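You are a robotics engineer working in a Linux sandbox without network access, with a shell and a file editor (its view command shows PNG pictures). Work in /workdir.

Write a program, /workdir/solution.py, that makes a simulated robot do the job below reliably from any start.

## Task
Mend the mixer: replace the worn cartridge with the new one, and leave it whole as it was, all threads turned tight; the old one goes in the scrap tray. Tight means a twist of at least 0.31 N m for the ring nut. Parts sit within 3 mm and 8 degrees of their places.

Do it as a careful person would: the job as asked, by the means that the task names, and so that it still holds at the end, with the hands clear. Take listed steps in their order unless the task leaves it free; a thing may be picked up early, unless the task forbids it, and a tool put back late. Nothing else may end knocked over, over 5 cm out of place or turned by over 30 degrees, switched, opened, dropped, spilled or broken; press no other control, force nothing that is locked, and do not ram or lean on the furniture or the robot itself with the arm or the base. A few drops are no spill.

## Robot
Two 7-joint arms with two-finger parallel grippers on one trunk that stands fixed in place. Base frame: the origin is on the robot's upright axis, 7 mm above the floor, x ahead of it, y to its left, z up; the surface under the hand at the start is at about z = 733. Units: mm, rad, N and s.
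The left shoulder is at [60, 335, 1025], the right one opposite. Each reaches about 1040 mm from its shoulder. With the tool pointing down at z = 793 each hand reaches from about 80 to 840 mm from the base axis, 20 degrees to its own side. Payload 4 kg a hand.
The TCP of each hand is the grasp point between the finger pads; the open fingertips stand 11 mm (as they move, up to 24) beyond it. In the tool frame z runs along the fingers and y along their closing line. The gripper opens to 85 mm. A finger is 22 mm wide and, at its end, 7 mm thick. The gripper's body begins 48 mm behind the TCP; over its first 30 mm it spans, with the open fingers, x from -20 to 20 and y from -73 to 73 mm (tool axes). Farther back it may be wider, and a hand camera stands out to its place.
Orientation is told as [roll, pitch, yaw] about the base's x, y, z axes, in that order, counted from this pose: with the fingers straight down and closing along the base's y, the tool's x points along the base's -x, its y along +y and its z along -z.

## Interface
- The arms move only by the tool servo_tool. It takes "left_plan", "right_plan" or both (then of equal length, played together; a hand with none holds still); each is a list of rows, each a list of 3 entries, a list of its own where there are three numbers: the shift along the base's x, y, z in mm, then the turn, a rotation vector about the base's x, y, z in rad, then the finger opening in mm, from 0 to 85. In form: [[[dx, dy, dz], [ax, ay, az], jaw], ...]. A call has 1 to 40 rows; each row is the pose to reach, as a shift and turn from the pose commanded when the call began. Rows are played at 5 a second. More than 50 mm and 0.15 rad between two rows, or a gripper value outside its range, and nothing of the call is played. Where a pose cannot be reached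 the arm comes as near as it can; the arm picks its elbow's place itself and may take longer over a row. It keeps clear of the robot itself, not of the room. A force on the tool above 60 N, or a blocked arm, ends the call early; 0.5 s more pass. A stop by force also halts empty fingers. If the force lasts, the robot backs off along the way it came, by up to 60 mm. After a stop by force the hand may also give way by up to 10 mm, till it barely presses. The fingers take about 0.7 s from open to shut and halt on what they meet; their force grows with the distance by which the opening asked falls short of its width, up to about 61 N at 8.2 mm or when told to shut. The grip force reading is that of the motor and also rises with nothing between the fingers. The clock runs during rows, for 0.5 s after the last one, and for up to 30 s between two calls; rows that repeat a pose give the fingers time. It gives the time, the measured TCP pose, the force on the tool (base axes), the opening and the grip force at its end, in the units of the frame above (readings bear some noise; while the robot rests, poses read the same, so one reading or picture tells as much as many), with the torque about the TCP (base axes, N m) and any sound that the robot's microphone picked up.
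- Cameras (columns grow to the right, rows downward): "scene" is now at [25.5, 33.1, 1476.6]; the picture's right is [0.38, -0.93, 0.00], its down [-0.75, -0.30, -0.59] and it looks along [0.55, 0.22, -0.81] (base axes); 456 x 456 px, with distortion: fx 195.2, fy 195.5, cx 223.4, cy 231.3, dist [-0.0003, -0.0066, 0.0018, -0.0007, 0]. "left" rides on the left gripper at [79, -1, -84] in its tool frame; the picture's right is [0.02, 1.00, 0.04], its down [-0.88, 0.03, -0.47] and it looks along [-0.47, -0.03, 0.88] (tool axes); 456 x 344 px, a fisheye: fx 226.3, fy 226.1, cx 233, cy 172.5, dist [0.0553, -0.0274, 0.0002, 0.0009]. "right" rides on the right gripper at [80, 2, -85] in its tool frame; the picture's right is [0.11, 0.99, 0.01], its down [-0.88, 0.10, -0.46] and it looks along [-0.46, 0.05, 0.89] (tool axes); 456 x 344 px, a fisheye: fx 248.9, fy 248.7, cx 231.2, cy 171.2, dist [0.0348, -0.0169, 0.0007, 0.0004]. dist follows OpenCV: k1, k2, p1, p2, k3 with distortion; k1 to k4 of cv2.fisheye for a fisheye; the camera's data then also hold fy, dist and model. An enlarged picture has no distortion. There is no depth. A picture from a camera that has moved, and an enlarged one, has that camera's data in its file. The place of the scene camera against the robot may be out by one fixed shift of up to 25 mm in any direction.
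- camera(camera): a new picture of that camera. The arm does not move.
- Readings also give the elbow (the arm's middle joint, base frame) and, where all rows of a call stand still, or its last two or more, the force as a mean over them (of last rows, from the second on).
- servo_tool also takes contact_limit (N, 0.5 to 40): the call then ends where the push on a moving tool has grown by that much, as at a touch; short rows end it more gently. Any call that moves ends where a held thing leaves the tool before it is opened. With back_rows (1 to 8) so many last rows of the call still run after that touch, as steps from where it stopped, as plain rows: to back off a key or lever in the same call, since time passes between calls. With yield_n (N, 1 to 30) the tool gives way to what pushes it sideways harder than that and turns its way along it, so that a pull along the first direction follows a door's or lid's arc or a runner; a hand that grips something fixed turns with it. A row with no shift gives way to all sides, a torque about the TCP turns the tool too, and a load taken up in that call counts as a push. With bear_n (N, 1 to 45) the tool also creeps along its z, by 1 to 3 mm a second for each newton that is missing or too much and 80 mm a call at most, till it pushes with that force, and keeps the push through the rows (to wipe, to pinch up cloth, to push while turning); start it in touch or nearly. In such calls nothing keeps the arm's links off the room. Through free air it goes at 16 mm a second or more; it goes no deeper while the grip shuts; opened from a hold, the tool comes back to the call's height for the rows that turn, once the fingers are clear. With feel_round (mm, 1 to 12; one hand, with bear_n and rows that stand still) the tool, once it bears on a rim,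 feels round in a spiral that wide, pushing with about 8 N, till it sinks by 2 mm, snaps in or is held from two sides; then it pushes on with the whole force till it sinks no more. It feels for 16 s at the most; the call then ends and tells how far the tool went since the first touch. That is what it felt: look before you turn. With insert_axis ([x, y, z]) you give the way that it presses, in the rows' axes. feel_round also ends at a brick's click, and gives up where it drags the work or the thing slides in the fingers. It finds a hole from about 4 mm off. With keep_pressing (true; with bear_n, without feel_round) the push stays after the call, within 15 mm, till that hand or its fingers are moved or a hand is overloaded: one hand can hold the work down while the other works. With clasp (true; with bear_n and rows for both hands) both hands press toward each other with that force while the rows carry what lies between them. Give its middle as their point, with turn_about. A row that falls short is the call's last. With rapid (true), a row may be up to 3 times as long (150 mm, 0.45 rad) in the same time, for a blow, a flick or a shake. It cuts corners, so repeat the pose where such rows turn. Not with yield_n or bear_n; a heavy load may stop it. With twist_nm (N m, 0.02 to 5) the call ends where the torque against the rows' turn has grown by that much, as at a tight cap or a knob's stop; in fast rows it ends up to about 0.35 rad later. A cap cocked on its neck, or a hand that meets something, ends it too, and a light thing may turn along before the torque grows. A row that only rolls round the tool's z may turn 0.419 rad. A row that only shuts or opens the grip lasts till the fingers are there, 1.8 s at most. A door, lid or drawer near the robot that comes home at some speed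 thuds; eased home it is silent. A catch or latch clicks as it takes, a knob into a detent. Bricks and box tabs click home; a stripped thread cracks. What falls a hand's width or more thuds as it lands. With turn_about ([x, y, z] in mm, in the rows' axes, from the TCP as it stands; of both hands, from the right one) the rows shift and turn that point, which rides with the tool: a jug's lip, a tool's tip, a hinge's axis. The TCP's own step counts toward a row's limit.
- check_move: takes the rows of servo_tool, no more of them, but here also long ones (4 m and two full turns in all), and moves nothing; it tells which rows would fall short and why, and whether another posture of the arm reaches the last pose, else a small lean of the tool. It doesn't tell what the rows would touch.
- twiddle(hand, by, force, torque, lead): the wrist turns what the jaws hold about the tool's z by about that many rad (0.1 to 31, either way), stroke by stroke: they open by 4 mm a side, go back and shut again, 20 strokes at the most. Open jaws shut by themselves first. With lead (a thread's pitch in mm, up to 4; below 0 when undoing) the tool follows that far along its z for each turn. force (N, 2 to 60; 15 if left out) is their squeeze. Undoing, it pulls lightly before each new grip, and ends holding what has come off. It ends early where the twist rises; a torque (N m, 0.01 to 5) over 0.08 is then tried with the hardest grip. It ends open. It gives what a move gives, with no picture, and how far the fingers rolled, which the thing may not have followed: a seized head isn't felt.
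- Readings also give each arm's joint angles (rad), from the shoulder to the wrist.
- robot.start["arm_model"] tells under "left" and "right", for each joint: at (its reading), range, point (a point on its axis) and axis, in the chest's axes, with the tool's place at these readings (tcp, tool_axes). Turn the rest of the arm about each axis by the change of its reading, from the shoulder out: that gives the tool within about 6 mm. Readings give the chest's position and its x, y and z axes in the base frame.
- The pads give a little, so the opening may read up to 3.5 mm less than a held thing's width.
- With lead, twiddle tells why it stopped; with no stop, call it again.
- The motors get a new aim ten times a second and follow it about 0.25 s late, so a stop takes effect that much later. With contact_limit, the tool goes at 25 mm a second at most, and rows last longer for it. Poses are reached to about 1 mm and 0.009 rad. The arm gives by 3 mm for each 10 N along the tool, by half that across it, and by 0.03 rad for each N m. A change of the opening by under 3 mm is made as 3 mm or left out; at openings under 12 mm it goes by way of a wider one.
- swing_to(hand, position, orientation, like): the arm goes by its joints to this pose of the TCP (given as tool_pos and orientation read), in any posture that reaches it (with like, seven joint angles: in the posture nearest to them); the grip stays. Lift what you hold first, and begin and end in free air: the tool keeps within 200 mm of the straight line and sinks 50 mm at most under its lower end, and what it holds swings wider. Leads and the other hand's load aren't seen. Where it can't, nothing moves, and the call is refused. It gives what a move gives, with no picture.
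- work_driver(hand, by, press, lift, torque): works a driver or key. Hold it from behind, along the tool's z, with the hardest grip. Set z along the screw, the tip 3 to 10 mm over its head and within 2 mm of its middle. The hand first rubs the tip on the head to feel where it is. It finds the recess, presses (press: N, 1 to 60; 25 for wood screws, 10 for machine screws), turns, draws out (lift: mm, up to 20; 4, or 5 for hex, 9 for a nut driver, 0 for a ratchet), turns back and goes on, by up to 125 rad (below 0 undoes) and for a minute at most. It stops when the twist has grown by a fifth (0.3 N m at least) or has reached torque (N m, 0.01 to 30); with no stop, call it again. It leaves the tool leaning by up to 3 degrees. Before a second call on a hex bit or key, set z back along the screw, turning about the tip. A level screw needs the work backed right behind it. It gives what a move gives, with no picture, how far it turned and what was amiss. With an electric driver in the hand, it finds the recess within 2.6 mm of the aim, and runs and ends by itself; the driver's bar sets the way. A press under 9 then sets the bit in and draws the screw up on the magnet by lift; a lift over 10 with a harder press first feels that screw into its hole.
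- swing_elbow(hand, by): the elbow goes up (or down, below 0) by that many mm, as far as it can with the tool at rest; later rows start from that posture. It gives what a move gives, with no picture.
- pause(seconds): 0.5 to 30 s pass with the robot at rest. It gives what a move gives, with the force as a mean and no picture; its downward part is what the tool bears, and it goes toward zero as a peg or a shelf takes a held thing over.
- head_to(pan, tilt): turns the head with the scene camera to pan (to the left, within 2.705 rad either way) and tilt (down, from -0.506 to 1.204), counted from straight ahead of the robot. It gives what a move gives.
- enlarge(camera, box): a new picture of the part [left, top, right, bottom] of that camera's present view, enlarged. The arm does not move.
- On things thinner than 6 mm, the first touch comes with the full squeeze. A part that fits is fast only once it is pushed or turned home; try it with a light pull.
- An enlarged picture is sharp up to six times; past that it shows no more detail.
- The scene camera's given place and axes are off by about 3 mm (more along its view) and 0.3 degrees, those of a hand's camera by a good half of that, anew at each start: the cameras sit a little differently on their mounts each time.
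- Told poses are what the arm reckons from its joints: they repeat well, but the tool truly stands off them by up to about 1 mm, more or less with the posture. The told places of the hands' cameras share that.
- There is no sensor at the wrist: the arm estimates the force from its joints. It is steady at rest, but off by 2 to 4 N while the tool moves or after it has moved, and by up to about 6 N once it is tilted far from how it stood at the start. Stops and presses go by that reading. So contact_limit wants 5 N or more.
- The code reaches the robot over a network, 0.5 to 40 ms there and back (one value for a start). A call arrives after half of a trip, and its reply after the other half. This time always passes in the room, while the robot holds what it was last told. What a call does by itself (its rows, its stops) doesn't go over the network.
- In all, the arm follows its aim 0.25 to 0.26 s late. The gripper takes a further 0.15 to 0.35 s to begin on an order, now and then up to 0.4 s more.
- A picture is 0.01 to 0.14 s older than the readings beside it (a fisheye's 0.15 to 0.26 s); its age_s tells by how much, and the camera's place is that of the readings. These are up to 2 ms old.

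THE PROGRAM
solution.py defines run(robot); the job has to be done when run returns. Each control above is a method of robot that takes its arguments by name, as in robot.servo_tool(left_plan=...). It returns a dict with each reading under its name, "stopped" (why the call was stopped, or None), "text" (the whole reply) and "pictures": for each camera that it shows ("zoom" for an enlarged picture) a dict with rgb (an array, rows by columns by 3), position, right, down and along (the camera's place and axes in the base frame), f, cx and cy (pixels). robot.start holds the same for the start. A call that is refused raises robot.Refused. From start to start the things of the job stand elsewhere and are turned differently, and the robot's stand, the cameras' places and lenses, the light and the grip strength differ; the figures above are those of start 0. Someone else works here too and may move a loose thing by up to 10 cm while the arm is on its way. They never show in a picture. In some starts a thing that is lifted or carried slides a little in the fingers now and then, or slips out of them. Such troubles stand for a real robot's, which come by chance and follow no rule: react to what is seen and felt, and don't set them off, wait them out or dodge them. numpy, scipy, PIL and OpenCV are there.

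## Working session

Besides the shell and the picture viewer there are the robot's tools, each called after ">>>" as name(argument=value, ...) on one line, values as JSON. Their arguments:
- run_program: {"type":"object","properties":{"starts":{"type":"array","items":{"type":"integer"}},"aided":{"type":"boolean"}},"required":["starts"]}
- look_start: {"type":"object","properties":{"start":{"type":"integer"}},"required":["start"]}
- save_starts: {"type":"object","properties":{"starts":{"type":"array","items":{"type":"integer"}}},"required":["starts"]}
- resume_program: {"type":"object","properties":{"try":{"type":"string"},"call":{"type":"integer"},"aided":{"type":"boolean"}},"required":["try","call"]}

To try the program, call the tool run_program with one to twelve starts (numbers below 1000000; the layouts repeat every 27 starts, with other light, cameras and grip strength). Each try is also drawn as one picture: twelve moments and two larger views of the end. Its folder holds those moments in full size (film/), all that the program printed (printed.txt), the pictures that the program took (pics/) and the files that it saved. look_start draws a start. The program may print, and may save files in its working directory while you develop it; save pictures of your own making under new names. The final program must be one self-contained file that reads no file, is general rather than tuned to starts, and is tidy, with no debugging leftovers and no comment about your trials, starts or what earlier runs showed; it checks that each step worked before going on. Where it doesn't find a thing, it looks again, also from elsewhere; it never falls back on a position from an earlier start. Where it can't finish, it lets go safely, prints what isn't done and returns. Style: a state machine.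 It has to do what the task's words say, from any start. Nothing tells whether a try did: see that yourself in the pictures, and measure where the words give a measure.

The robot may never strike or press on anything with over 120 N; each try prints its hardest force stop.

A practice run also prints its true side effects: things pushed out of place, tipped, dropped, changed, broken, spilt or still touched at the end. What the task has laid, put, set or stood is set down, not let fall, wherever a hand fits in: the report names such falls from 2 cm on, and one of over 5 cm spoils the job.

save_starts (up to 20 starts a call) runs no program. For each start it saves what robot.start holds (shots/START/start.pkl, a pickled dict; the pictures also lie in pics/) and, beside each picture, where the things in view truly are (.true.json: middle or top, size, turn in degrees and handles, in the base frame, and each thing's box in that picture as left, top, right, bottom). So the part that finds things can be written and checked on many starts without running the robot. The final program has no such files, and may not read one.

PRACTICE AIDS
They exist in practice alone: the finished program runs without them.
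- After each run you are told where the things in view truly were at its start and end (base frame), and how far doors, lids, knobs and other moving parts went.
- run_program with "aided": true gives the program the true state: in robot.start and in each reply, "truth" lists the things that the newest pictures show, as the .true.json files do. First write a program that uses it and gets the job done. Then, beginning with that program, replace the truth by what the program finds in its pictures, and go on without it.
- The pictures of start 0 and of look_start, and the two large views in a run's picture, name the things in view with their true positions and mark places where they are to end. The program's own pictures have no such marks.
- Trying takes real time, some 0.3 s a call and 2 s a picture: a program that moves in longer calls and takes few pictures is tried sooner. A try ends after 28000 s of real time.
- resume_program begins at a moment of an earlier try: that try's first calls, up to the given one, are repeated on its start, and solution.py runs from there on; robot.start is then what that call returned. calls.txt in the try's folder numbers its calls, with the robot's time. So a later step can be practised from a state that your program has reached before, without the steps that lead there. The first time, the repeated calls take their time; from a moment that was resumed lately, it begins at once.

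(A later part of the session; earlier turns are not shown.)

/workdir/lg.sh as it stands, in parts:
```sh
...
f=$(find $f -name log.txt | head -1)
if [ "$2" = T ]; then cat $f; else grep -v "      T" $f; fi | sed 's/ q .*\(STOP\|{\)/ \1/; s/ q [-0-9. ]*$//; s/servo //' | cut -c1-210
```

```bash
cd /workdir && f=$(find runs/017_start2 -name log.txt); grep -B12 -A42 -m1 "left the tool" $f | cut -c1-260
```

```text
 #48 servo l t79.8 3x[0.2 1.4 -10.1|0.00 0.00 -0.00|44]  -> 692.7 259.9 921.0 | 0.003 0.002 1.547 F 0.7 -0.7 0.4 Tz 0.39 gap 44.4 q 0.2 0.9 0.3 0.9 -0.3 1.4 1.6  
 #49 servo l t81.7 7x[0.1 0.1 -31.8|0.00 -0.00 -0.00|44] {'contact_limit': 10} -> 693.4 260.1 889.5 | 0.004 0.001 1.538 F -0.8 1.2 1.3 Tz 0.32 gap 44.4 q 0.2 0.9 0.3 0.9 -0.3 1.3 1.6  
 #50 servo l t83.2 2x[0.0 0.0 0.0|0.00 0.00 0.00|0]  -> 693.4 260.1 889.6 | 0.004 0.001 1.538 F -0.5 1.2 1.2 Tz 0.32 gap 27.3 q 0.2 0.9 0.3 0.9 -0.3 1.3 1.6  
== lift stop ring call 50 t 83.2 cpu 14 size 1.0204 level 744.4
 #51 servo l t85.1 7x[0.0 0.0 40.0|0.00 0.00 0.00|0]  -> 693.4 259.5 929.8 | 0.002 0.001 1.538 F 0.0 0.9 -0.3 Tz 0.29 gap 27.3 q 0.2 0.9 0.3 0.8 -0.2 1.4 1.6  
      T stop ring [694.0, 259.0, 913.0] -91.0 0 [908.0, 917.0]
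 #52 enlarge
    fit see_held sup 0.68 d [-0.65  0.09  0.87] deg [-0.02  0.38 -0.  ] at [693.24 258.78 905.09] yaw -91.9 cpu 0.1
== choose stop ring call 52 t 85.1 cpu 14 size 1.0204 level 744.4
== park stop ring call 52 t 85.1 cpu 14 size 1.0204 level 744.4
 #54 servo l t86.5 3x[0.0 0.0 12.0|0.00 0.00 0.00|0]  -> 693.4 259.5 941.7 | 0.004 0.001 1.538 F 0.3 0.4 -0.8 Tz 0.24 gap 27.3 q 0.2 0.9 0.3 0.8 -0.2 1.5 1.6  
      T stop ring [694.0, 259.0, 925.0] -91.0 0 [920.0, 929.0]
 #55 servo l t88.9 9x[-193.1 -19.1 -0.2|0.00 -0.01 -0.00|0]  -> 500.3 240.7 941.5 | -0.002 0.002 1.538 F 0.1 0.7 -1.0 Tz 0.22 gap 0.0 q 0.4 0.4 0.3 1.7 -0.2 1.1 1.6 STOP stopped in row 9 (left hand): the held thing left the tool;  {'heard': 'thud'}
      T stop ring [515.0, 248.0, 753.0] -92.0 5 [747.0, 760.0]
PRINT Setback in PARK: stopped in row 9 (left hand): the held thing left the tool; the commanded pose is now the measured one
== recover stop ring call 55 t 88.9 cpu 14 size 1.0204 level 744.4
 #56 servo l t90.4 2x[0.0 0.0 0.0|0.00 0.00 0.00|44]  -> 500.3 240.3 941.7 | -0.002 0.002 1.538 F 0.4 0.5 -0.7 Tz 0.24 gap 44.4 q 0.4 0.4 0.3 1.7 -0.2 1.1 1.6  
      T stop ring [515.0, 247.0, 752.0] -92.0 0 [747.0, 756.0]
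 #57 servo l t92.0 5x[0.0 0.0 40.0|0.00 0.00 0.00|44]  -> 500.2 240.8 981.4 | -0.002 0.002 1.538 F -0.7 0.2 -1.1 Tz 0.35 gap 44.4 q 0.4 0.4 0.3 1.6 -0.1 1.2 1.5  
== find stop ring call 57 t 92.0 cpu 14 size 1.0204 level 744.4
 #59 servo l t94.3 9x[192.7 18.5 0.0|0.00 0.00 0.00|44]  -> 693.0 259.4 981.9 | -0.002 0.004 1.538 F 0.2 0.4 0.7 Tz 0.29 gap 44.4 q 0.2 0.9 0.3 0.7 -0.2 1.6 1.6  
 #60 servo l t95.8 5x[-0.0 -0.1 -51.0|0.00 0.00 0.00|44]  -> 692.4 259.1 930.6 | 0.002 -0.002 1.545 F -0.5 0.8 -0.1 Tz 0.31 gap 44.4 q 0.2 0.9 0.3 0.8 -0.2 1.4 1.6  
 #61 enlarge
    fit see_mixer sup 0.65 d [0.13 0.24 0.06] deg [-0.18 -0.08  0.02] at [692.83 259.   744.4 ] yaw -91.6 cpu 0.3
    fit see_mounted sup 0.22 d [-1.03  1.02 -2.02] deg [-0.01 -0.22  0.  ] at [694.23 260.13 863.1 ] yaw -91.6 cpu 0.1
 #63 servo l t98.5 8x[-9.3 1.0 153.8|0.00 0.00 0.00|85]  -> 683.2 260.3 1084.7 | 0.002 -0.002 1.545 F 0.9 0.0 -0.2 Tz 0.26 gap 85.3 q 0.1 0.9 0.3 0.3 -0.2 2.0 1.5  
 #64 servo l t99.6 3x[0.4 -0.4 -0.1|-0.00 -0.00 -0.16|85]  -> 683.8 259.5 1084.0 | 0.002 -0.002 1.389 F 0.2 -0.1 -0.3 Tz 0.21 gap 85.3 q 0.1 0.9 0.3 0.3 -0.2 2.0 1.7  
 #65 camera
 #66 enlarge
    fit see_part sup 0.71 d [ 0.53  0.42 -0.61] deg [0. 0. 0.] at [512.26 247.54 743.84] yaw -0.0 cpu 0.2
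== choose stop ring call 66 t 99.6 cpu 15 size 1.0204 level 744.4
PRINT The stop ring is on the table.
== choose dome cover call 66 t 99.6 cpu 15 size 1.0204 level 744.4
== take_off dome cover call 66 t 99.6 cpu 15 size 1.0204 level 744.4
 #68 servo l t101.1 3x[0.1 0.5 0.0|-0.00 -0.00 0.15|69]  -> 683.8 259.8 1084.5 | 0.002 -0.002 1.541 F 1.0 1.2 -0.9 Tz 0.29 gap 69.3 q 0.1 0.9 0.3 0.3 -0.2 2.0 1.5  
 #69 servo l t103.2 8x[9.4 -0.9 -163.8|-0.00 -0.00 0.00|69]  -> 693.1 259.6 920.2 | -0.003 0.003 1.541 F 1.0 1.7 0.7 Tz 0.26 gap 69.3 q 0.2 0.9 0.3 0.9 -0.2 1.4 1.6  
 #70 enlarge
    fit see_mixer sup 0.67 d [ 0.31 -0.11  1.3 ] deg [-0.14  0.09  0.01] at [692.8  259.02 745.7 ] yaw -91.6 cpu 0.2
    fit see_mounted sup 0.61 d [-0.21 -0.03 -0.14] deg [-0.05  0.17 -0.  ] at [693.04 259.07 842.91] yaw -91.6 cpu 0.1
 #71 servo l t104.8 3x[-0.1 -0.3 -6.7|0.00 0.00 0.00|69]  -> 693.7 258.8 914.2 | -0.003 0.003 1.541 F 0.0 0.8 1.4 Tz 0.3 gap 69.3 q 0.2 0.9 0.3 0.9 -0.2 1.4 1.6  
 #72 servo l t107.4 10x[-0.3 0.1 -47.3|0.00 0.00 0.00|69] {'contact_limit': 10} -> 693.4 259.6 866.1 | 0.000 -0.005 1.543 F 0.8 1.4 -0.4 Tz 0.38 gap 69.3 q 0.2 0.9 0.3 1.0 -0.3 1.3 1.6  
 #73 servo l t109.2 2x[0.0 0.0 0.0|0.00 0.00 0.00|0]  -> 693.1 259.7 866.4 | 0.002 -0.005 1.543 F -0.1 3.5 -0.2 Tz 0.35 gap 51.6 q 0.2 0.9 0.3 1.0 -0.3 1.3 1.6  
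== lift dome cover call 73 t 109.2 cpu 16 size 1.0204 level 744.4
 #74 servo l t111.7 10x[0.0 0.0 55.0|0.00 0.00 0.00|0]  -> 693.0 259.3 922.2 | 0.002 -0.005 1.543 F -0.3 0.5 -1.4 Tz 0.17 gap 51.6 q 0.2 0.9 0.3 0.9 -0.2 1.4 1.6  {'heard': 'pop'}
      T dome cover [694.0, 259.0, 911.0] -91.0 0 [901.0, 922.0]
 #75 enlarge
    fit see_held sup 0.55 d [-0.33  0.01 -0.8 ] deg [ 0.05 -0.08 -0.  ] at [692.93 259.11 897.61] yaw -91.6 cpu 0.1
    fit see_held sup 0.55 d [-0.32  0.01 -0.81] deg [ 0.05 -0.09 -0.  ] at [692.93 259.12 897.6 ] yaw -91.6 cpu 0.1
== choose dome cover call 75 t 111.7 cpu 16 size 1.0204 level 744.4
== park dome cover call 75 t 111.7 cpu 16 size 1.0204 level 744.4
      T dome cover [694.0, 259.0, 911.0] -91.0 0 [900.0, 922.0]
 #77 servo l t113.2 3x[0.0 0.0 12.0|0.00 0.00 0.00|0]  -> 692.9 259.2 933.6 | 0.002 -0.005 1.543 F -0.1 -0.4 -0.9 Tz 0.13 gap 51.6 q 0.2 0.9 0.3 0.8 -0.2 1.4 1.6  
      T dome cover [693.0, 259.0, 923.0] -91.0 0 [912.0, 934.0]
 #78 servo l t115.5 9x[-153.0 -138.7 0.0|-0.01 -0.00 -0.00|0]  -> 539.6 120.2 933.4 | -0.006 0.003 1.545 F -0.2 1.1 0.6 Tz 0.23 gap 51.6 q 0.6 0.6 0.3 1.4 -0.2 1.2 1.3  
      T dome cover [540.0, 120.0, 922.0] -91.0 1 [911.0, 933.0]
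```

```bash
cd /workdir && f=$(find runs/017_start7 -name log.txt); awk '/== pick_up ring nut/,0' $f | sed 's/ q .*\(STOP\|{\)/ \1/; s/ q [-0-9. ]*$//; s/servo //' | grep -v "enlarge" | cut -c1-220 | head -120
```

```text
== pick_up ring nut call 193 t 317.4 cpu 26 size 1.0370 level 744.8
 #195 r t319.2 3x[0.0 0.0 12.0|0.00 0.00 0.00|63]  -> 669.9 -325.1 939.1 | 0.000 -0.003 1.688 F -0.1 0.5 -1.6 Tz -0.07 gap 63.4
 #196 r t324.1 22x[-209.7 -175.0 0.2|-0.00 -0.00 1.99|63]  -> 460.2 -500.4 939.7 | -0.001 -0.005 -2.606 F -0.1 0.0 0.2 Tz 0.08 gap 63.4
 #197 r t326.1 7x[0.0 0.2 -117.2|0.00 -0.00 0.00|63]  -> 460.2 -500.1 822.4 | 0.002 0.004 -2.608 F -0.1 0.0 0.6 Tz 0.2 gap 63.4
    fit see_part sup 0.78 d [ 0.59  0.37 -0.54] deg [0. 0. 0.] at [ 460.84 -499.69  745.58] yaw 30.8 cpu 0.2
 #199 r t327.5 3x[0.6 0.4 -8.5|-0.00 0.00 0.00|63]  -> 460.5 -500.0 813.2 | 0.002 0.004 -2.608 F -0.1 -0.9 2.0 Tz 0.15 gap 63.4
      T ring nut [396.0, -537.0, 753.0] -172.0 0 [746.0, 759.0]
 #200 r t329.9 9x[0.2 0.1 -44.6|-0.00 0.00 0.00|63] {'contact_limit': 10} -> 460.1 -500.2 768.6 | 0.000 0.002 -2.597 F 0.1 0.9 2.2 Tz 0.18 gap 63.4
 #201 r t331.8 2x[0.0 0.0 0.0|0.00 0.00 0.00|0]  -> 460.5 -499.9 769.7 | 0.002 0.002 -2.597 F 0.1 -0.9 3.0 Tz 0.01 gap 0.0
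PRINT Setback in PICK_UP: the fingers miss the ring nut
== recover ring nut call 201 t 331.8 cpu 26 size 1.0370 level 744.8
 #202 r t333.5 2x[0.0 0.0 0.0|0.00 0.00 0.00|63]  -> 460.5 -499.4 769.5 | -0.005 0.000 -2.597 F 0.8 0.9 0.1 Tz 0.05 gap 63.7
 #203 r t335.1 5x[0.0 0.0 53.0|0.00 0.00 0.00|63]  -> 460.5 -500.1 822.1 | -0.005 0.000 -2.597 F -0.1 -0.5 -1.6 Tz -0.01 gap 63.7
== find ring nut call 203 t 335.1 cpu 26 size 1.0370 level 744.8
 #205 r t338.1 12x[0.0 0.0 262.8|0.00 0.00 0.00|85]  -> 460.5 -499.5 1085.3 | -0.002 0.000 -2.599 F -1.3 0.4 0.1 Tz 0.02 gap 85.1
 #206 r t344.4 29x[0.3 0.0 -0.3|-0.00 0.00 -2.58|85]  -> 461.1 -499.7 1084.9 | 0.002 -0.005 1.101 F -0.4 -0.2 1.2 Tz 0.09 gap 85.1
 #207 camera
    fit see_part sup 0.70 d [-0.76  1.02  1.26] deg [0. 0. 0.] at [ 395.35 -537.98  746.03] yaw -0.0 cpu 0.2
== choose ring nut call 208 t 344.4 cpu 27 size 1.0370 level 744.8
== pick_up ring nut call 208 t 344.4 cpu 27 size 1.0370 level 744.8
 #210 r t350.0 23x[-65.6 -38.3 0.0|-0.00 -0.00 2.04|63]  -> 395.8 -538.1 1084.6 | 0.002 -0.002 3.138 F 0.6 1.0 -0.4 Tz 0.07 gap 63.4
 #211 r t353.1 12x[-0.2 0.1 -262.4|0.00 -0.00 0.00|63]  -> 395.3 -537.5 822.5 | -0.001 0.003 3.138 F 0.2 0.0 0.8 Tz 0.13 gap 63.4
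    fit see_part sup 0.71 d [ 1.81  1.56 -0.29] deg [0. 0. 0.] at [ 397.16 -536.42  745.74] yaw -0.0 cpu 0.2
 #213 r t354.6 3x[1.8 1.3 -8.4|-0.00 0.00 0.00|63]  -> 396.7 -536.3 813.7 | -0.001 0.003 3.138 F 0.3 -0.4 2.2 Tz 0.0 gap 63.4
 #214 r t356.9 9x[0.2 -0.1 -44.8|-0.00 0.00 0.00|63] {'contact_limit': 10} -> 397.4 -536.9 769.3 | -0.002 0.002 -3.136 F 0.5 -0.5 1.1 Tz 0.06 gap 63.4
 #215 r t358.9 2x[0.0 0.0 0.0|0.00 0.00 0.00|0]  -> 397.3 -536.7 769.3 | 0.000 0.002 -3.136 F 0.2 0.0 1.3 Tz 0.06 gap 47.4
      T ring nut [396.0, -536.0, 753.0] -172.0 0 [746.0, 759.0]
== lift ring nut call 215 t 358.9 cpu 27 size 1.0370 level 744.8
 #216 r t361.3 9x[0.0 0.0 53.0|0.00 0.00 0.00|0]  -> 397.2 -537.1 822.3 | 0.000 0.004 -3.136 F 0.5 -0.4 -1.9 Tz -0.11 gap 47.4
      T ring nut [396.0, -537.0, 805.0] -172.0 0 [799.0, 812.0]
    fit see_held sup 0.73 d [ 1.17 -0.21 -0.03] deg [ 0.02 -0.35  0.  ] at [ 396.09 -536.9   798.93] yaw 0.3 cpu 0.1
== choose ring nut call 217 t 361.3 cpu 27 size 1.0370 level 744.8
== fit ring nut call 217 t 361.3 cpu 27 size 1.0370 level 744.8
      T ring nut [396.0, -537.0, 805.0] -172.0 0 [798.0, 812.0]
 #219 r t363.4 7x[0.0 0.0 112.4|0.00 0.00 0.00|0]  -> 397.0 -536.7 934.8 | -0.002 0.002 -3.136 F -0.6 -1.3 -2.2 Tz -0.02 gap 47.4
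      T ring nut [396.0, -536.0, 918.0] -172.0 0 [911.0, 925.0]
 #220 r t367.4 17x[272.4 210.4 -0.1|-0.00 -0.00 -1.47|0]  -> 669.9 -326.4 933.7 | 0.004 0.000 1.679 F -1.3 -0.6 -0.2 Tz 0.09 gap 46.7
      T ring nut [670.0, -325.0, 917.0] 100.0 0 [910.0, 924.0]
 #221 r t368.5 3x[-0.2 0.1 -11.6|-0.00 -0.00 -0.00|0]  -> 669.5 -326.5 922.1 | -0.002 0.007 1.679 F -1.0 -0.9 -0.8 Tz 0.22 gap 46.7
      T ring nut [669.0, -325.0, 905.0] 100.0 0 [898.0, 912.0]
    fit see_held sup 0.72 d [-0.37  0.02 -0.04] deg [ 0.    0.17 -0.  ] at [ 669.66 -325.83  898.68] yaw -83.8 cpu 0.1
    fit see_mixer sup 0.52 d [-0.56  0.51 -1.01] deg [-0.18 -0.06  0.17] at [ 669.73 -324.6   744.23] yaw -83.8 cpu 0.2
 #223 r t370.1 3x[0.4 1.1 -5.8|0.00 0.00 0.00|0]  -> 670.0 -325.0 916.8 | -0.004 0.007 1.679 F 0.2 -1.6 0.4 Tz 0.17 gap 46.7
      T ring nut [670.0, -324.0, 900.0] 100.0 0 [893.0, 907.0]
 #224 r t373.1 14x[-0.0 -0.1 -54.3|0.00 0.00 0.00|0] {'contact_limit': 6.0} -> 669.7 -325.9 875.1 | 0.001 0.002 1.679 F 0.8 -0.4 1.4 Tz 0.09 gap 46.7 STOP stopped in row 13 (right hand): the force on the tool change 
      T ring nut [669.0, -324.0, 858.0] 100.0 0 [851.0, 865.0]
 #225 r t390.3 1x[0.0 0.0 0.0|0.00 0.00 0.00|0] {'bear_n': 10, 'feel_round': 3} -> 669.9 -326.1 874.6 | 0.003 -0.018 1.705 F -8.4 1.1 10.6 Tz 0.17 gap 46.7 {'the right tool went since the first touch': '[0.1, -0.3, -0.5]
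      T ring nut [670.0, -324.0, 858.0] 100.0 0 [851.0, 865.0]
 #226 r t391.4 4x[0.0 0.0 -12.3|-0.02 -0.01 -0.03|0] {'contact_limit': 6.0} -> 669.8 -326.1 874.6 | 0.004 -0.015 1.700 F -3.4 -0.3 2.4 Tz 0.15 gap 46.7 STOP stopped in row 3 (right hand): the force on the tool changed 
      T ring nut [669.0, -324.0, 858.0] 100.0 0 [851.0, 865.0]
PRINT Setback in FIT: the ring nut catches 6 mm over its seat
== recover ring nut call 226 t 391.4 cpu 28 size 1.0370 level 744.8
 #227 r t393.7 9x[0.0 0.0 53.0|0.00 0.00 0.00|0]  -> 672.1 -327.1 927.2 | 0.005 -0.007 1.693 F -0.5 0.2 -1.8 Tz 0.01 gap 46.7
      T ring nut [672.0, -326.0, 911.0] 99.0 0 [904.0, 918.0]
== choose ring nut call 227 t 393.7 cpu 28 size 1.0370 level 744.8
== fit ring nut call 227 t 393.7 cpu 28 size 1.0370 level 744.8
 #228 r t394.9 3x[0.2 0.9 -6.1|-0.02 -0.01 -0.02|0]  -> 672.4 -325.8 921.6 | 0.000 0.010 1.676 F -0.4 -0.4 -2.0 Tz 0.09 gap 46.7
      T ring nut [672.0, -324.0, 905.0] 99.0 1 [898.0, 913.0]
    fit see_held sup 0.73 d [ 0.22 -0.26  0.36] deg [-0.04  0.45  0.  ] at [ 672.76 -325.    898.54] yaw -84.0 cpu 0.1
    fit see_mixer sup 0.49 d [ 0.15  0.02 -0.05] deg [-0.17 -0.09 -0.03] at [ 669.79 -324.82  744.18] yaw -83.8 cpu 0.2
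 #230 r t396.4 3x[-2.6 0.1 -5.5|0.01 0.00 0.00|0]  -> 670.4 -325.9 915.5 | -0.002 -0.002 1.675 F -0.1 -0.4 0.3 Tz 0.13 gap 46.7
      T ring nut [670.0, -324.0, 899.0] 99.0 0 [892.0, 906.0]
 #231 r t399.4 14x[-0.3 0.1 -53.9|0.00 0.00 0.00|0] {'contact_limit': 6.0} -> 669.6 -325.7 874.8 | 0.000 -0.004 1.675 F -0.3 -0.2 2.1 Tz 0.09 gap 46.7 STOP stopped in row 12 (right hand): the force on the tool change 
      T ring nut [669.0, -324.0, 858.0] 98.0 0 [851.0, 865.0]
 #232 r t416.5 1x[0.0 0.0 0.0|0.00 0.00 0.00|0] {'bear_n': 10, 'feel_round': 3} -> 669.6 -325.8 874.4 | -0.002 -0.005 1.684 F -7.5 2.8 9.2 Tz 0.11 gap 46.7 {'the right tool went since the first touch': '[0.0, -0.1, -0.4]
      T ring nut [670.0, -324.0, 858.0] 98.0 0 [851.0, 865.0]
 #233 r t417.6 4x[0.0 0.0 -12.5|-0.00 0.00 -0.00|0] {'contact_limit': 6.0} -> 669.6 -325.8 874.4 | -0.002 -0.007 1.684 F -4.4 0.7 1.5 Tz 0.12 gap 46.7 STOP stopped in row 3 (right hand): the force on the tool changed 
PRINT Setback in FIT: the ring nut catches 6 mm over its seat
== recover ring nut call 233 t 417.6 cpu 28 size 1.0370 level 744.8
 #234 r t419.9 9x[0.0 0.0 53.0|0.00 0.00 0.00|0]  -> 671.1 -329.1 927.2 | -0.002 -0.007 1.675 F 0.5 -0.6 -2.4 Tz 0.04 gap 46.7
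      T ring nut [671.0, -328.0, 911.0] 98.0 0 [904.0, 918.0]
== park ring nut call 234 t 419.9 cpu 28 size 1.0370 level 744.8
      T ring nut [671.0, -327.0, 911.0] 98.0 0 [904.0, 918.0]
 #236 r t421.6 5x[0.0 0.0 48.0|0.00 0.00 0.00|0]  -> 671.6 -328.8 974.8 | -0.002 -0.007 1.675 F -0.3 -0.3 -0.9 Tz 0.04 gap 46.7
      T ring nut [671.0, -327.0, 959.0] 98.0 0 [952.0, 966.0]
 #237 r t424.7 13x[-91.9 287.7 0.6|-0.00 0.00 -0.00|0]  -> 579.5 -40.7 975.5 | 0.004 -0.004 1.676 F -1.8 -1.5 -1.5 Tz -0.05 gap 46.4
      T ring nut [579.0, -39.0, 954.0] 97.0 2 [946.0, 962.0]
 #238 r t427.1 9x[0.1 -0.2 -182.6|0.00 -0.00 -0.00|0]  -> 579.3 -41.3 792.4 | 0.004 -0.004 1.676 F -0.1 0.3 0.5 Tz 0.11 gap 46.4
      T ring nut [579.0, -40.0, 771.0] 97.0 2 [763.0, 778.0]
      T ring nut [579.0, -40.0, 771.0] 97.0 2 [763.0, 779.0]
    fit see_held sup 0.73 d [ 0.12 -0.03 -5.05] deg [ 0.    1.52 -0.  ] at [579.55 -40.23 764.31] yaw -84.0 cpu 0.1
 #240 r t428.4 3x[0.2 -0.6 -9.8|0.03 0.00 -0.00|0]  -> 579.9 -42.1 783.3 | 0.002 -0.028 1.676 F 0.0 0.8 0.8 Tz -0.01 gap 46.4
      T ring nut [579.0, -40.0, 762.0] 96.0 0 [755.0, 769.0]
 #241 r t430.1 5x[-0.1 0.1 -16.4|0.00 -0.00 -0.00|0] {'contact_limit': 6.0} -> 580.4 -41.9 774.0 | -0.002 -0.032 1.674 F -0.8 -0.7 0.1 Tz 0.03 gap 46.4 STOP stopped in row 5 (right hand): the force on the tool changed 
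      T ring nut [580.0, -40.0, 753.0] 96.0 0 [746.0, 759.0]
 #242 r t431.4 2x[0.0 0.0 0.0|0.00 0.00 0.00|63]  -> 579.6 -41.3 773.9 | -0.002 -0.032 1.674 F -1.0 -1.3 -0.7 Tz -0.01 gap 63.7
      T ring nut [579.0, -39.0, 753.0] 96.0 0 [746.0, 759.0]
 #243 r t433.0 5x[0.0 0.0 53.0|0.00 0.00 0.00|63]  -> 579.8 -41.7 827.4 | -0.002 -0.033 1.674 F 0.3 0.0 -1.0 Tz -0.08 gap 63.7
    fit see_part sup 0.78 d [-1.06  0.32 -0.55] deg [0. 0. 0.] at [579.68 -39.72 745.4 ] yaw -84.1 cpu 0.2
== choose ring nut call 244 t 433.0 cpu 28 size 1.0370 level 744.8
== pick_up ring nut call 244 t 433.0 cpu 28 size 1.0370 level 744.8
 #245 r t434.4 3x[-0.4 2.1 -5.5|-0.03 -0.00 -0.00|63]  -> 578.9 -39.7 821.2 | 0.004 -0.004 1.676 F -0.9 0.8 2.0 Tz 0.16 gap 63.7
    fit see_part sup 0.75 d [ 0.07 -0.12  0.55] deg [0. 0. 0.] at [579.75 -39.84 745.95] yaw -84.1 cpu 0.2
 #247 r t435.8 3x[0.5 -0.1 -7.2|-0.00 -0.00 -0.00|63]  -> 579.3 -40.3 813.8 | -0.002 0.002 1.676 F 0.5 -0.5 1.2 Tz 0.09 gap 63.7
 #248 r t438.2 9x[0.2 0.2 -44.8|0.00 0.00 -0.00|63] {'contact_limit': 10} -> 579.7 -40.2 769.1 | -0.002 0.002 1.676 F -0.1 0.2 2.3 Tz 0.11 gap 63.7
 #249 r t440.2 2x[0.0 0.0 0.0|0.00 0.00 0.00|0]  -> 579.5 -40.0 769.2 | -0.002 0.002 1.676 F 0.1 0.3 2.5 Tz 0.12 gap 46.4
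== lift ring nut call 249 t 440.2 cpu 29 size 1.0370 level 744.8
 #250 r t442.6 9x[0.0 0.0 53.0|0.00 0.00 0.00|0]  -> 579.9 -39.7 822.4 | -0.002 0.002 1.676 F 0.2 -0.8 -1.8 Tz 0.13 gap 46.4
      T ring nut [580.0, -39.0, 806.0] 96.0 0 [799.0, 813.0]
    fit see_held sup 0.74 d [ 0.28 -0.17  0.15] deg [ 0.02 -0.15  0.  ] at [580.1  -39.43 799.22] yaw -84.0 cpu 0.1
== choose ring nut call 251 t 442.6 cpu 29 size 1.0370 level 744.8
== fit ring nut call 251 t 442.6 cpu 29 size 1.0370 level 744.8
      T ring nut [580.0, -39.0, 805.0] 96.0 0 [799.0, 812.0]
 #253 r t445.0 8x[0.0 0.0 159.0|0.00 0.00 0.00|0]  -> 580.0 -40.1 981.4 | -0.002 0.002 1.676 F -0.3 -0.1 -1.7 Tz -0.17 gap 46.4
      T ring nut [580.0, -39.0, 965.0] 96.0 0 [958.0, 972.0]
 #254 r t448.1 13x[90.1 -284.9 -0.1|-0.00 0.00 0.00|0]  -> 670.2 -324.6 980.8 | 0.002 0.002 1.676 F -0.9 0.6 -0.1 Tz 0.08 gap 46.4
      T ring nut [670.0, -324.0, 965.0] 96.0 0 [958.0, 972.0]
 #255 r t449.6 5x[-0.1 -0.1 -59.8|-0.00 -0.00 0.00|0]  -> 670.0 -324.2 921.6 | 0.002 0.002 1.676 F -0.6 -0.2 0.4 Tz 0.22 gap 46.4
      T ring nut [670.0, -323.0, 905.0] 96.0 0 [898.0, 912.0]
    fit see_held sup 0.71 d [-0.01 -0.09  0.06] deg [ 0.03  0.02 -0.  ] at [ 670.2  -323.94  898.47] yaw -84.0 cpu 0.1
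    fit see_mixer sup 0.51 d [ 0.2  -0.15  0.51] deg [-0.16 -0.02 -0.04] at [ 669.66 -324.88  744.68] yaw -83.8 cpu 0.2
 #257 r t451.2 3x[-0.2 -0.5 -4.7|-0.00 -0.00 0.00|0]  -> 669.6 -325.0 916.7 | 0.004 0.002 1.676 F -0.5 0.2 1.1 Tz 0.17 gap 46.4
      T ring nut [670.0, -324.0, 900.0] 96.0 0 [893.0, 907.0]
 #258 r t454.3 14x[0.1 -0.0 -54.2|-0.00 -0.00 0.00|0] {'contact_limit': 6.0} -> 669.5 -325.1 874.9 | 0.002 0.002 1.676 F 0.6 -0.7 2.1 Tz 0.01 gap 46.4 STOP stopped in row 13 (right hand): the force on the tool change 
      T ring nut [669.0, -324.0, 858.0] 96.0 0 [851.0, 865.0]
 #259 r t471.4 1x[0.0 0.0 0.0|0.00 0.00 0.00|0] {'bear_n': 10, 'feel_round': 3} -> 670.0 -325.0 874.2 | 0.012 0.005 1.663 F -8.9 -1.2 9.4 Tz 0.04 gap 46.4 {'the right tool went since the first touch': '[0.2, 0.1, -0.6]'}
      T ring nut [670.0, -324.0, 858.0] 95.0 0 [851.0, 865.0]
 #260 r t472.4 3x[0.0 0.0 -11.7|0.00 -0.01 0.02|0] {'contact_limit': 6.0} -> 670.0 -325.0 874.2 | 0.012 0.005 1.663 F -3.0 -0.8 1.0 Tz 0.1 gap 46.4 STOP stopped in row 2 (right hand): the force on the tool changed 
      T ring nut [670.0, -324.0, 858.0] 96.0 0 [851.0, 865.0]
== screw ring nut call 260 t 472.4 cpu 29 size 1.0370 level 744.8
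```

```bash
cd /workdir && f=$(find runs/017_start7 -name log.txt); F() { sed 's/ q .*\(STOP\|{\)/ \1/; s/ q [-0-9. ]*$//; s/servo //' | grep -v "enlarge" | cut -c1-190; }; awk '/== take_off ring nut/,/== park ring nut/' $f | F | grep -v "|59\]\|2x\[0.0 0.0 0.0|" | head -44; echo ......; awk '/== screw ring nut/,0' $f | F | grep -v "|59\]\|2x\[0.0 0.0 0.0|\| 1x\[" | head -60
```

```text
== take_off ring nut call 79 t 117.2 cpu 16 size 1.0370 level 744.8
 #81 r t119.5 7x[0.0 0.0 111.4|0.00 0.00 0.00|63]  -> 539.7 -121.1 933.8 | 0.002 0.007 1.674 F 0.4 0.6 -1.7 Tz -0.05 gap 63.4
 #82 r t122.2 11x[129.6 -203.5 -0.2|0.01 -0.00 0.00|63]  -> 669.6 -324.4 933.2 | 0.003 -0.003 1.674 F -0.8 0.7 0.0 Tz -0.05 gap 63.4
 #83 r t123.4 3x[-0.0 -0.1 -11.9|-0.00 -0.00 0.00|63]  -> 669.1 -324.4 920.9 | 0.003 -0.003 1.674 F 2.8 -0.1 1.2 Tz 0.11 gap 63.4
    fit see_mixer sup 0.62 d [-0.17  0.14  0.42] deg [-0.05 -0.19  0.02] at [ 669.57 -324.89  744.59] yaw -83.9 cpu 0.2
    fit see_mounted sup 0.66 d [0.35 0.05 0.73] deg [ 0.15  0.15 -0.  ] at [ 669.74 -324.83  846.21] yaw -83.9 cpu 0.1
 #85 r t125.0 3x[0.4 -0.3 -6.6|-0.00 -0.00 0.00|63]  -> 669.6 -325.0 914.4 | 0.000 0.002 1.679 F 0.6 0.4 -0.2 Tz 0.15 gap 63.4
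 #86 r t127.3 9x[0.1 0.1 -44.9|0.00 0.00 -0.00|63] {'contact_limit': 10} -> 669.6 -325.2 868.7 | 0.002 0.002 1.679 F -0.6 0.6 1.7 Tz 0.2 gap 63.4
== unscrew ring nut call 87 t 129.3 cpu 16 size 1.0370 level 744.8
 #88 r t132.9 15x[0.0 0.0 4.5|0.00 0.00 2.00|0]  -> 669.9 -324.6 870.2 | 0.003 -0.003 -2.602 F -0.3 -1.7 -9.0 Tz 0.1 gap 46.4
      T ring nut [669.0, -324.0, 853.0] 31.0 0 [847.0, 860.0]
 #89 r t133.7 1x[0.0 0.0 -4.2|0.00 0.00 0.00|0]  -> 669.9 -324.6 870.2 | 0.003 -0.005 -2.604 F -5.5 -1.6 0.7 Tz 0.04 gap 46.4
 #93 r t144.5 18x[0.0 0.0 4.5|0.00 0.00 2.40|0]  -> 669.9 -324.7 870.9 | 0.003 0.000 -2.604 F -4.1 1.7 -8.3 Tz 0.04 gap 47.4
      T ring nut [669.0, -324.0, 854.0] 168.0 0 [847.0, 861.0]
 #94 r t145.3 1x[0.0 0.0 -4.1|0.00 0.00 0.00|0]  -> 669.9 -324.7 871.0 | 0.003 -0.001 -2.604 F -2.4 0.5 -0.6 Tz 0.05 gap 47.4
      T ring nut [669.0, -324.0, 854.0] 169.0 0 [847.0, 861.0]
      T ring nut [669.0, -324.0, 854.0] 168.0 0 [847.0, 861.0]
 #98 r t155.9 18x[0.0 0.0 4.5|0.00 0.00 2.40|0]  -> 669.5 -324.8 870.8 | 0.001 -0.002 -2.606 F -1.3 -2.1 -6.7 Tz 0.17 gap 46.7
      T ring nut [669.0, -324.0, 855.0] -54.0 0 [848.0, 862.0]
 #99 r t156.6 1x[0.0 0.0 -4.1|0.00 0.00 0.00|0]  -> 669.6 -324.8 870.8 | 0.002 -0.003 -2.602 F -5.1 -0.8 -0.4 Tz 0.15 gap 46.7
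 #103 r t167.9 18x[0.0 0.0 4.5|0.00 0.00 2.40|0]  -> 669.3 -325.0 871.3 | 0.003 -0.002 -2.602 F -2.9 -0.3 -5.7 Tz 0.05 gap 47.4
      T ring nut [669.0, -324.0, 855.0] 84.0 0 [848.0, 862.0]
 #104 r t168.6 1x[0.0 0.0 -4.1|0.00 0.00 0.00|0]  -> 669.3 -325.0 871.3 | 0.003 0.000 -2.604 F -4.2 -0.9 -1.7 Tz 0.05 gap 47.4
 #108 r t179.4 18x[0.0 0.0 4.5|0.00 0.00 2.40|0]  -> 669.7 -324.8 871.7 | 0.000 0.001 -2.602 F -2.0 -1.5 -8.8 Tz 0.05 gap 47.4
      T ring nut [669.0, -324.0, 856.0] -138.0 0 [849.0, 863.0]
 #109 r t180.1 1x[0.0 0.0 -4.1|0.00 0.00 0.00|0]  -> 669.7 -324.8 871.7 | 0.002 0.001 -2.602 F -3.5 -1.5 -0.8 Tz 0.04 gap 47.4
 #113 r t190.7 18x[0.0 0.0 4.5|0.00 0.00 2.40|0]  -> 669.4 -324.8 871.7 | 0.000 -0.002 -2.600 F -0.8 -0.2 -6.9 Tz 0.14 gap 47.4
      T ring nut [669.0, -324.0, 856.0] 0.0 0 [849.0, 863.0]
 #114 r t191.4 1x[0.0 0.0 -4.1|0.00 0.00 0.00|0]  -> 669.4 -324.8 871.7 | 0.000 -0.002 -2.602 F -3.2 0.1 -0.4 Tz 0.2 gap 47.4
 #118 r t201.9 18x[0.0 0.0 4.5|0.00 0.00 2.40|0]  -> 669.3 -324.7 872.0 | 0.002 0.002 -2.606 F -2.1 -1.4 -8.4 Tz -0.04 gap 47.4
      T ring nut [669.0, -324.0, 857.0] 138.0 0 [850.0, 864.0]
 #119 r t202.6 1x[0.0 0.0 -4.1|0.00 0.00 0.00|0]  -> 669.3 -324.7 872.0 | 0.002 0.002 -2.606 F -3.5 -1.7 -1.2 Tz -0.07 gap 47.4
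 #123 r t214.0 18x[0.0 0.0 4.5|0.00 0.00 2.40|0]  -> 669.0 -324.9 872.5 | -0.002 0.000 -2.607 F -2.0 -1.7 -7.1 Tz 0.06 gap 46.7
      T ring nut [669.0, -324.0, 857.0] -85.0 0 [851.0, 864.0]
 #124 r t214.8 1x[0.0 0.0 -4.1|0.00 0.00 0.00|0]  -> 669.0 -324.9 872.5 | 0.000 0.000 -2.607 F -4.0 -1.5 0.8 Tz 0.06 gap 46.7
 #128 r t225.9 18x[0.0 0.0 4.5|0.00 0.00 2.40|0]  -> 669.3 -324.8 873.5 | 0.000 0.000 -2.604 F -1.1 -1.3 -7.4 Tz -0.06 gap 46.7
      T ring nut [669.0, -324.0, 858.0] 53.0 0 [851.0, 865.0]
 #129 r t226.6 1x[0.0 0.0 -4.1|0.00 0.00 0.00|0]  -> 669.3 -324.8 873.5 | 0.000 0.000 -2.604 F -3.0 -1.1 0.5 Tz -0.08 gap 46.7
 #133 r t237.1 18x[0.0 0.0 4.5|0.00 0.00 2.40|0]  -> 669.8 -324.7 877.7 | 0.003 0.000 -2.602 F -3.7 -2.1 -0.1 Tz 0.02 gap 46.7
      T ring nut [670.0, -324.0, 862.0] -169.0 0 [855.0, 870.0]
 #134 r t238.2 3x[0.0 0.0 8.0|0.00 0.00 0.00|0] {'contact_limit': 6.0} -> 670.4 -323.9 885.6 | 0.004 0.000 -2.606 F 0.6 -0.5 -1.1 Tz 0.0 gap 46.7
      T ring nut [671.0, -323.0, 870.0] -169.0 0 [863.0, 877.0]
== lift ring nut call 134 t 238.2 cpu 17 size 1.0370 level 744.8
 #135 r t240.6 9x[0.0 0.0 53.0|0.00 0.00 0.00|0]  -> 669.9 -324.1 938.5 | 0.004 0.000 -2.607 F -0.6 -0.2 -1.5 Tz 0.01 gap 46.7
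......
== screw ring nut call 260 t 472.4 cpu 29 size 1.0370 level 744.8
 #262 r t474.3 3x[0.0 0.0 -2.0|0.00 0.00 -0.40|0] {'twist_nm': 0.35} -> 669.8 -325.1 874.1 | 0.014 0.005 1.270 F -10.5 2.7 10.0 Tz 0.08 gap 46.4
      T ring nut [670.0, -324.0, 858.0] 73.0 0 [851.0, 865.0]
      T ring nut [669.0, -324.0, 858.0] 73.0 0 [851.0, 865.0]
 #267 r t484.8 18x[0.0 0.0 -2.0|0.00 0.00 -2.40|0] {'twist_nm': 0.35} -> 668.9 -327.6 874.3 | 0.014 0.005 1.269 F -6.1 -1.6 6.1 Tz 0.03 gap 47.4
      T ring nut [670.0, -324.0, 858.0] -65.0 0 [851.0, 864.0]
      T ring nut [669.0, -324.0, 858.0] -65.0 0 [851.0, 864.0]
 #272 r t496.4 18x[0.0 0.0 -2.0|0.00 0.00 -2.40|0] {'twist_nm': 0.35} -> 669.2 -327.1 873.2 | 0.015 0.005 1.271 F -7.2 -0.2 5.1 Tz 0.01 gap 46.7
      T ring nut [670.0, -324.0, 857.0] 158.0 0 [850.0, 864.0]
      T ring nut [669.0, -324.0, 857.0] 157.0 0 [850.0, 864.0]
 #277 r t507.8 18x[0.0 0.0 -2.0|0.00 0.00 -2.40|0] {'twist_nm': 0.35} -> 669.2 -327.1 873.0 | 0.014 0.009 1.267 F -7.8 -1.6 6.6 Tz 0.17 gap 47.4
      T ring nut [670.0, -324.0, 856.0] 19.0 0 [849.0, 863.0]
      T ring nut [669.0, -324.0, 856.0] 19.0 0 [850.0, 863.0]
 #282 r t519.0 18x[0.0 0.0 -2.0|0.00 0.00 -2.40|0] {'twist_nm': 0.35} -> 669.2 -327.3 872.2 | 0.012 0.003 1.267 F -7.2 0.1 3.3 Tz 0.13 gap 47.4
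      T ring nut [670.0, -324.0, 856.0] -119.0 0 [849.0, 863.0]
      T ring nut [669.0, -324.0, 856.0] -119.0 0 [849.0, 863.0]
      T ring nut [669.0, -324.0, 856.0] -120.0 0 [849.0, 863.0]
 #287 r t530.5 18x[0.0 0.0 -2.0|0.00 0.00 -2.40|0] {'twist_nm': 0.35} -> 669.3 -327.3 872.2 | 0.016 0.009 1.269 F -8.9 -1.4 6.2 Tz 0.1 gap 47.4
      T ring nut [670.0, -324.0, 855.0] 102.0 0 [848.0, 862.0]
      T ring nut [669.0, -324.0, 855.0] 102.0 0 [848.0, 862.0]
      T ring nut [669.0, -324.0, 855.0] 101.0 0 [848.0, 862.0]
 #292 r t542.2 18x[0.0 0.0 -2.0|0.00 0.00 -2.40|0] {'twist_nm': 0.35} -> 669.1 -327.6 871.8 | 0.016 0.007 1.265 F -7.8 -2.4 7.0 Tz 0.03 gap 46.7
      T ring nut [669.0, -324.0, 855.0] -37.0 0 [848.0, 862.0]
 #297 r t553.8 18x[0.0 0.0 -2.0|0.00 0.00 -2.40|0] {'twist_nm': 0.35} -> 669.3 -327.0 871.1 | 0.014 0.004 1.269 F -6.6 -2.4 7.8 Tz 0.05 gap 46.7
      T ring nut [669.0, -324.0, 854.0] -175.0 0 [847.0, 861.0]
      T ring nut [669.0, -324.0, 854.0] -176.0 0 [847.0, 861.0]
 #302 r t566.2 18x[0.0 0.0 -2.0|0.00 0.00 -2.40|0] {'twist_nm': 0.35} -> 669.1 -327.2 870.8 | 0.014 0.005 1.267 F -7.9 -2.2 5.5 Tz -0.04 gap 46.7
      T ring nut [669.0, -324.0, 854.0] 47.0 0 [847.0, 860.0]
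 #307 r t578.3 18x[0.0 0.0 -2.0|0.00 0.00 -2.40|0] {'twist_nm': 0.35} -> 669.2 -327.1 870.5 | 0.015 0.009 1.290 F -1.3 1.9 -1.0 Tz -0.3 gap 47.4 STOP stopped in row 18 (right hand): the torq
      T new cartridge [670.0, -326.0, 856.0] -83.0 0 [820.0, 893.0]
      T ring nut [669.0, -324.0, 853.0] -89.0 0 [846.0, 860.0]
 #308 r t579.4 3x[0.0 0.0 0.0|0.00 0.00 -0.04|0]  -> 669.1 -327.0 870.2 | 0.014 0.007 1.265 F 0.3 -1.3 2.8 Tz 0.56 gap 47.4
      T ring nut [669.0, -324.0, 853.0] -90.0 0 [846.0, 860.0]
== let_go ring nut call 308 t 579.4 cpu 30 size 1.0370 level 744.8
 #310 r t582.3 5x[0.0 0.0 53.0|0.00 0.00 0.00|63]  -> 669.4 -327.4 923.5 | 0.014 0.007 1.263 F -0.5 0.4 -2.3 Tz -0.11 gap 63.4
    fit see_mixer sup 0.60 d [-0.1   0.1  -0.76] deg [-0.23 -0.09 -0.03] at [ 669.64 -324.93  743.92] yaw -83.9 cpu 0.2
    fit see_mounted sup 0.66 d [ 0.76 -0.61  2.17] deg [-0.17 -0.17 -0.  ] at [ 669.52 -325.54  846.99] yaw -83.9 cpu 0.1
PRINT Setback in LET_GO: the ring nut is 2.4 mm and 0.00 rad off its seat
== recover ring nut call 311 t 582.3 cpu 30 size 1.0370 level 744.8
 #313 r t585.2 5x[0.0 0.0 53.0|0.00 0.00 0.00|63]  -> 669.8 -326.8 976.4 | 0.014 0.007 1.263 F -0.4 -0.6 -0.6 Tz 0.01 gap 63.4
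== find ring nut call 313 t 585.2 cpu 30 size 1.0370 level 744.8
 #315 r t587.0 6x[0.5 2.3 0.0|0.01 -0.02 0.42|63]  -> 669.8 -324.7 976.1 | 0.003 0.002 1.677 F -0.4 -0.3 -0.6 Tz 0.05 gap 63.4
 #316 r t588.5 5x[0.1 -0.0 -55.1|0.00 -0.00 0.00|63]  -> 669.7 -324.8 920.8 | 0.003 0.002 1.676 F -0.1 -0.7 1.5 Tz 0.2 gap 63.4
    fit see_mixer sup 0.63 d [0.42 0.22 1.55] deg [-0.15  0.14  0.03] at [ 670.   -324.86  745.48] yaw -83.8 cpu 0.2
    fit see_mounted sup 0.59 d [-0.09 -0.25  0.19] deg [ 0.15 -0.03 -0.  ] at [ 670.09 -325.04  846.57] yaw -83.8 cpu 0.1
== choose ring nut call 317 t 588.5 cpu 31 size 1.0370 level 744.8
== take_off ring nut call 317 t 588.5 cpu 31 size 1.0370 level 744.8
 #318 r t590.0 2x[0.4 -0.3 1.7|0.00 -0.00 0.00|63]  -> 670.7 -325.5 923.5 | 0.003 0.002 1.676 F -0.5 -1.0 0.9 Tz 0.07 gap 63.4
    fit see_mixer sup 0.60 d [-0.53 -0.3  -1.43] deg [-0.2  -0.11 -0.04] at [ 669.6  -324.87  744.05] yaw -83.9 cpu 0.2
    fit see_mounted sup 0.60 d [ 0.29 -0.19  1.08] deg [ 0.17  0.19 -0.  ] at [ 669.83 -324.89  846.03] yaw -83.9 cpu 0.1
 #320 r t591.6 3x[-0.7 0.4 -8.7|0.00 -0.00 0.00|63]  -> 669.9 -325.1 914.2 | -0.003 -0.004 1.676 F -0.1 -2.6 1.3 Tz 0.14 gap 63.4
 #321 r t593.9 9x[-0.0 0.1 -44.9|-0.00 0.00 0.00|63] {'contact_limit': 10} -> 669.6 -324.7 869.1 | -0.002 -0.004 1.684 F -0.5 -0.1 0.2 Tz 0.18 gap 63.4
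== unscrew ring nut call 322 t 596.0 cpu 31 size 1.0370 level 744.8
 #323 r t599.5 15x[0.0 0.0 4.5|0.00 0.00 2.00|0]  -> 669.8 -324.6 869.5 | -0.002 -0.004 -2.602 F 0.6 1.2 -7.8 Tz 0.08 gap 47.4
      T new cartridge [670.0, -326.0, 857.0] -83.0 0 [820.0, 893.0]
      T ring nut [669.0, -324.0, 853.0] 24.0 0 [847.0, 860.0]
 #328 r t611.3 18x[0.0 0.0 4.5|0.00 0.00 2.40|0]  -> 670.1 -324.4 870.6 | 0.002 -0.002 -2.604 F 1.2 0.7 -8.9 Tz 0.07 gap 46.7
      T ring nut [669.0, -324.0, 854.0] 162.0 0 [847.0, 861.0]
 #333 r t623.3 18x[0.0 0.0 4.5|0.00 0.00 2.40|0]  -> 669.2 -325.2 870.9 | -0.002 -0.003 -2.602 F -0.4 0.1 -6.6 Tz 0.06 gap 46.4
      T ring nut [669.0, -324.0, 855.0] -61.0 0 [848.0, 862.0]
```

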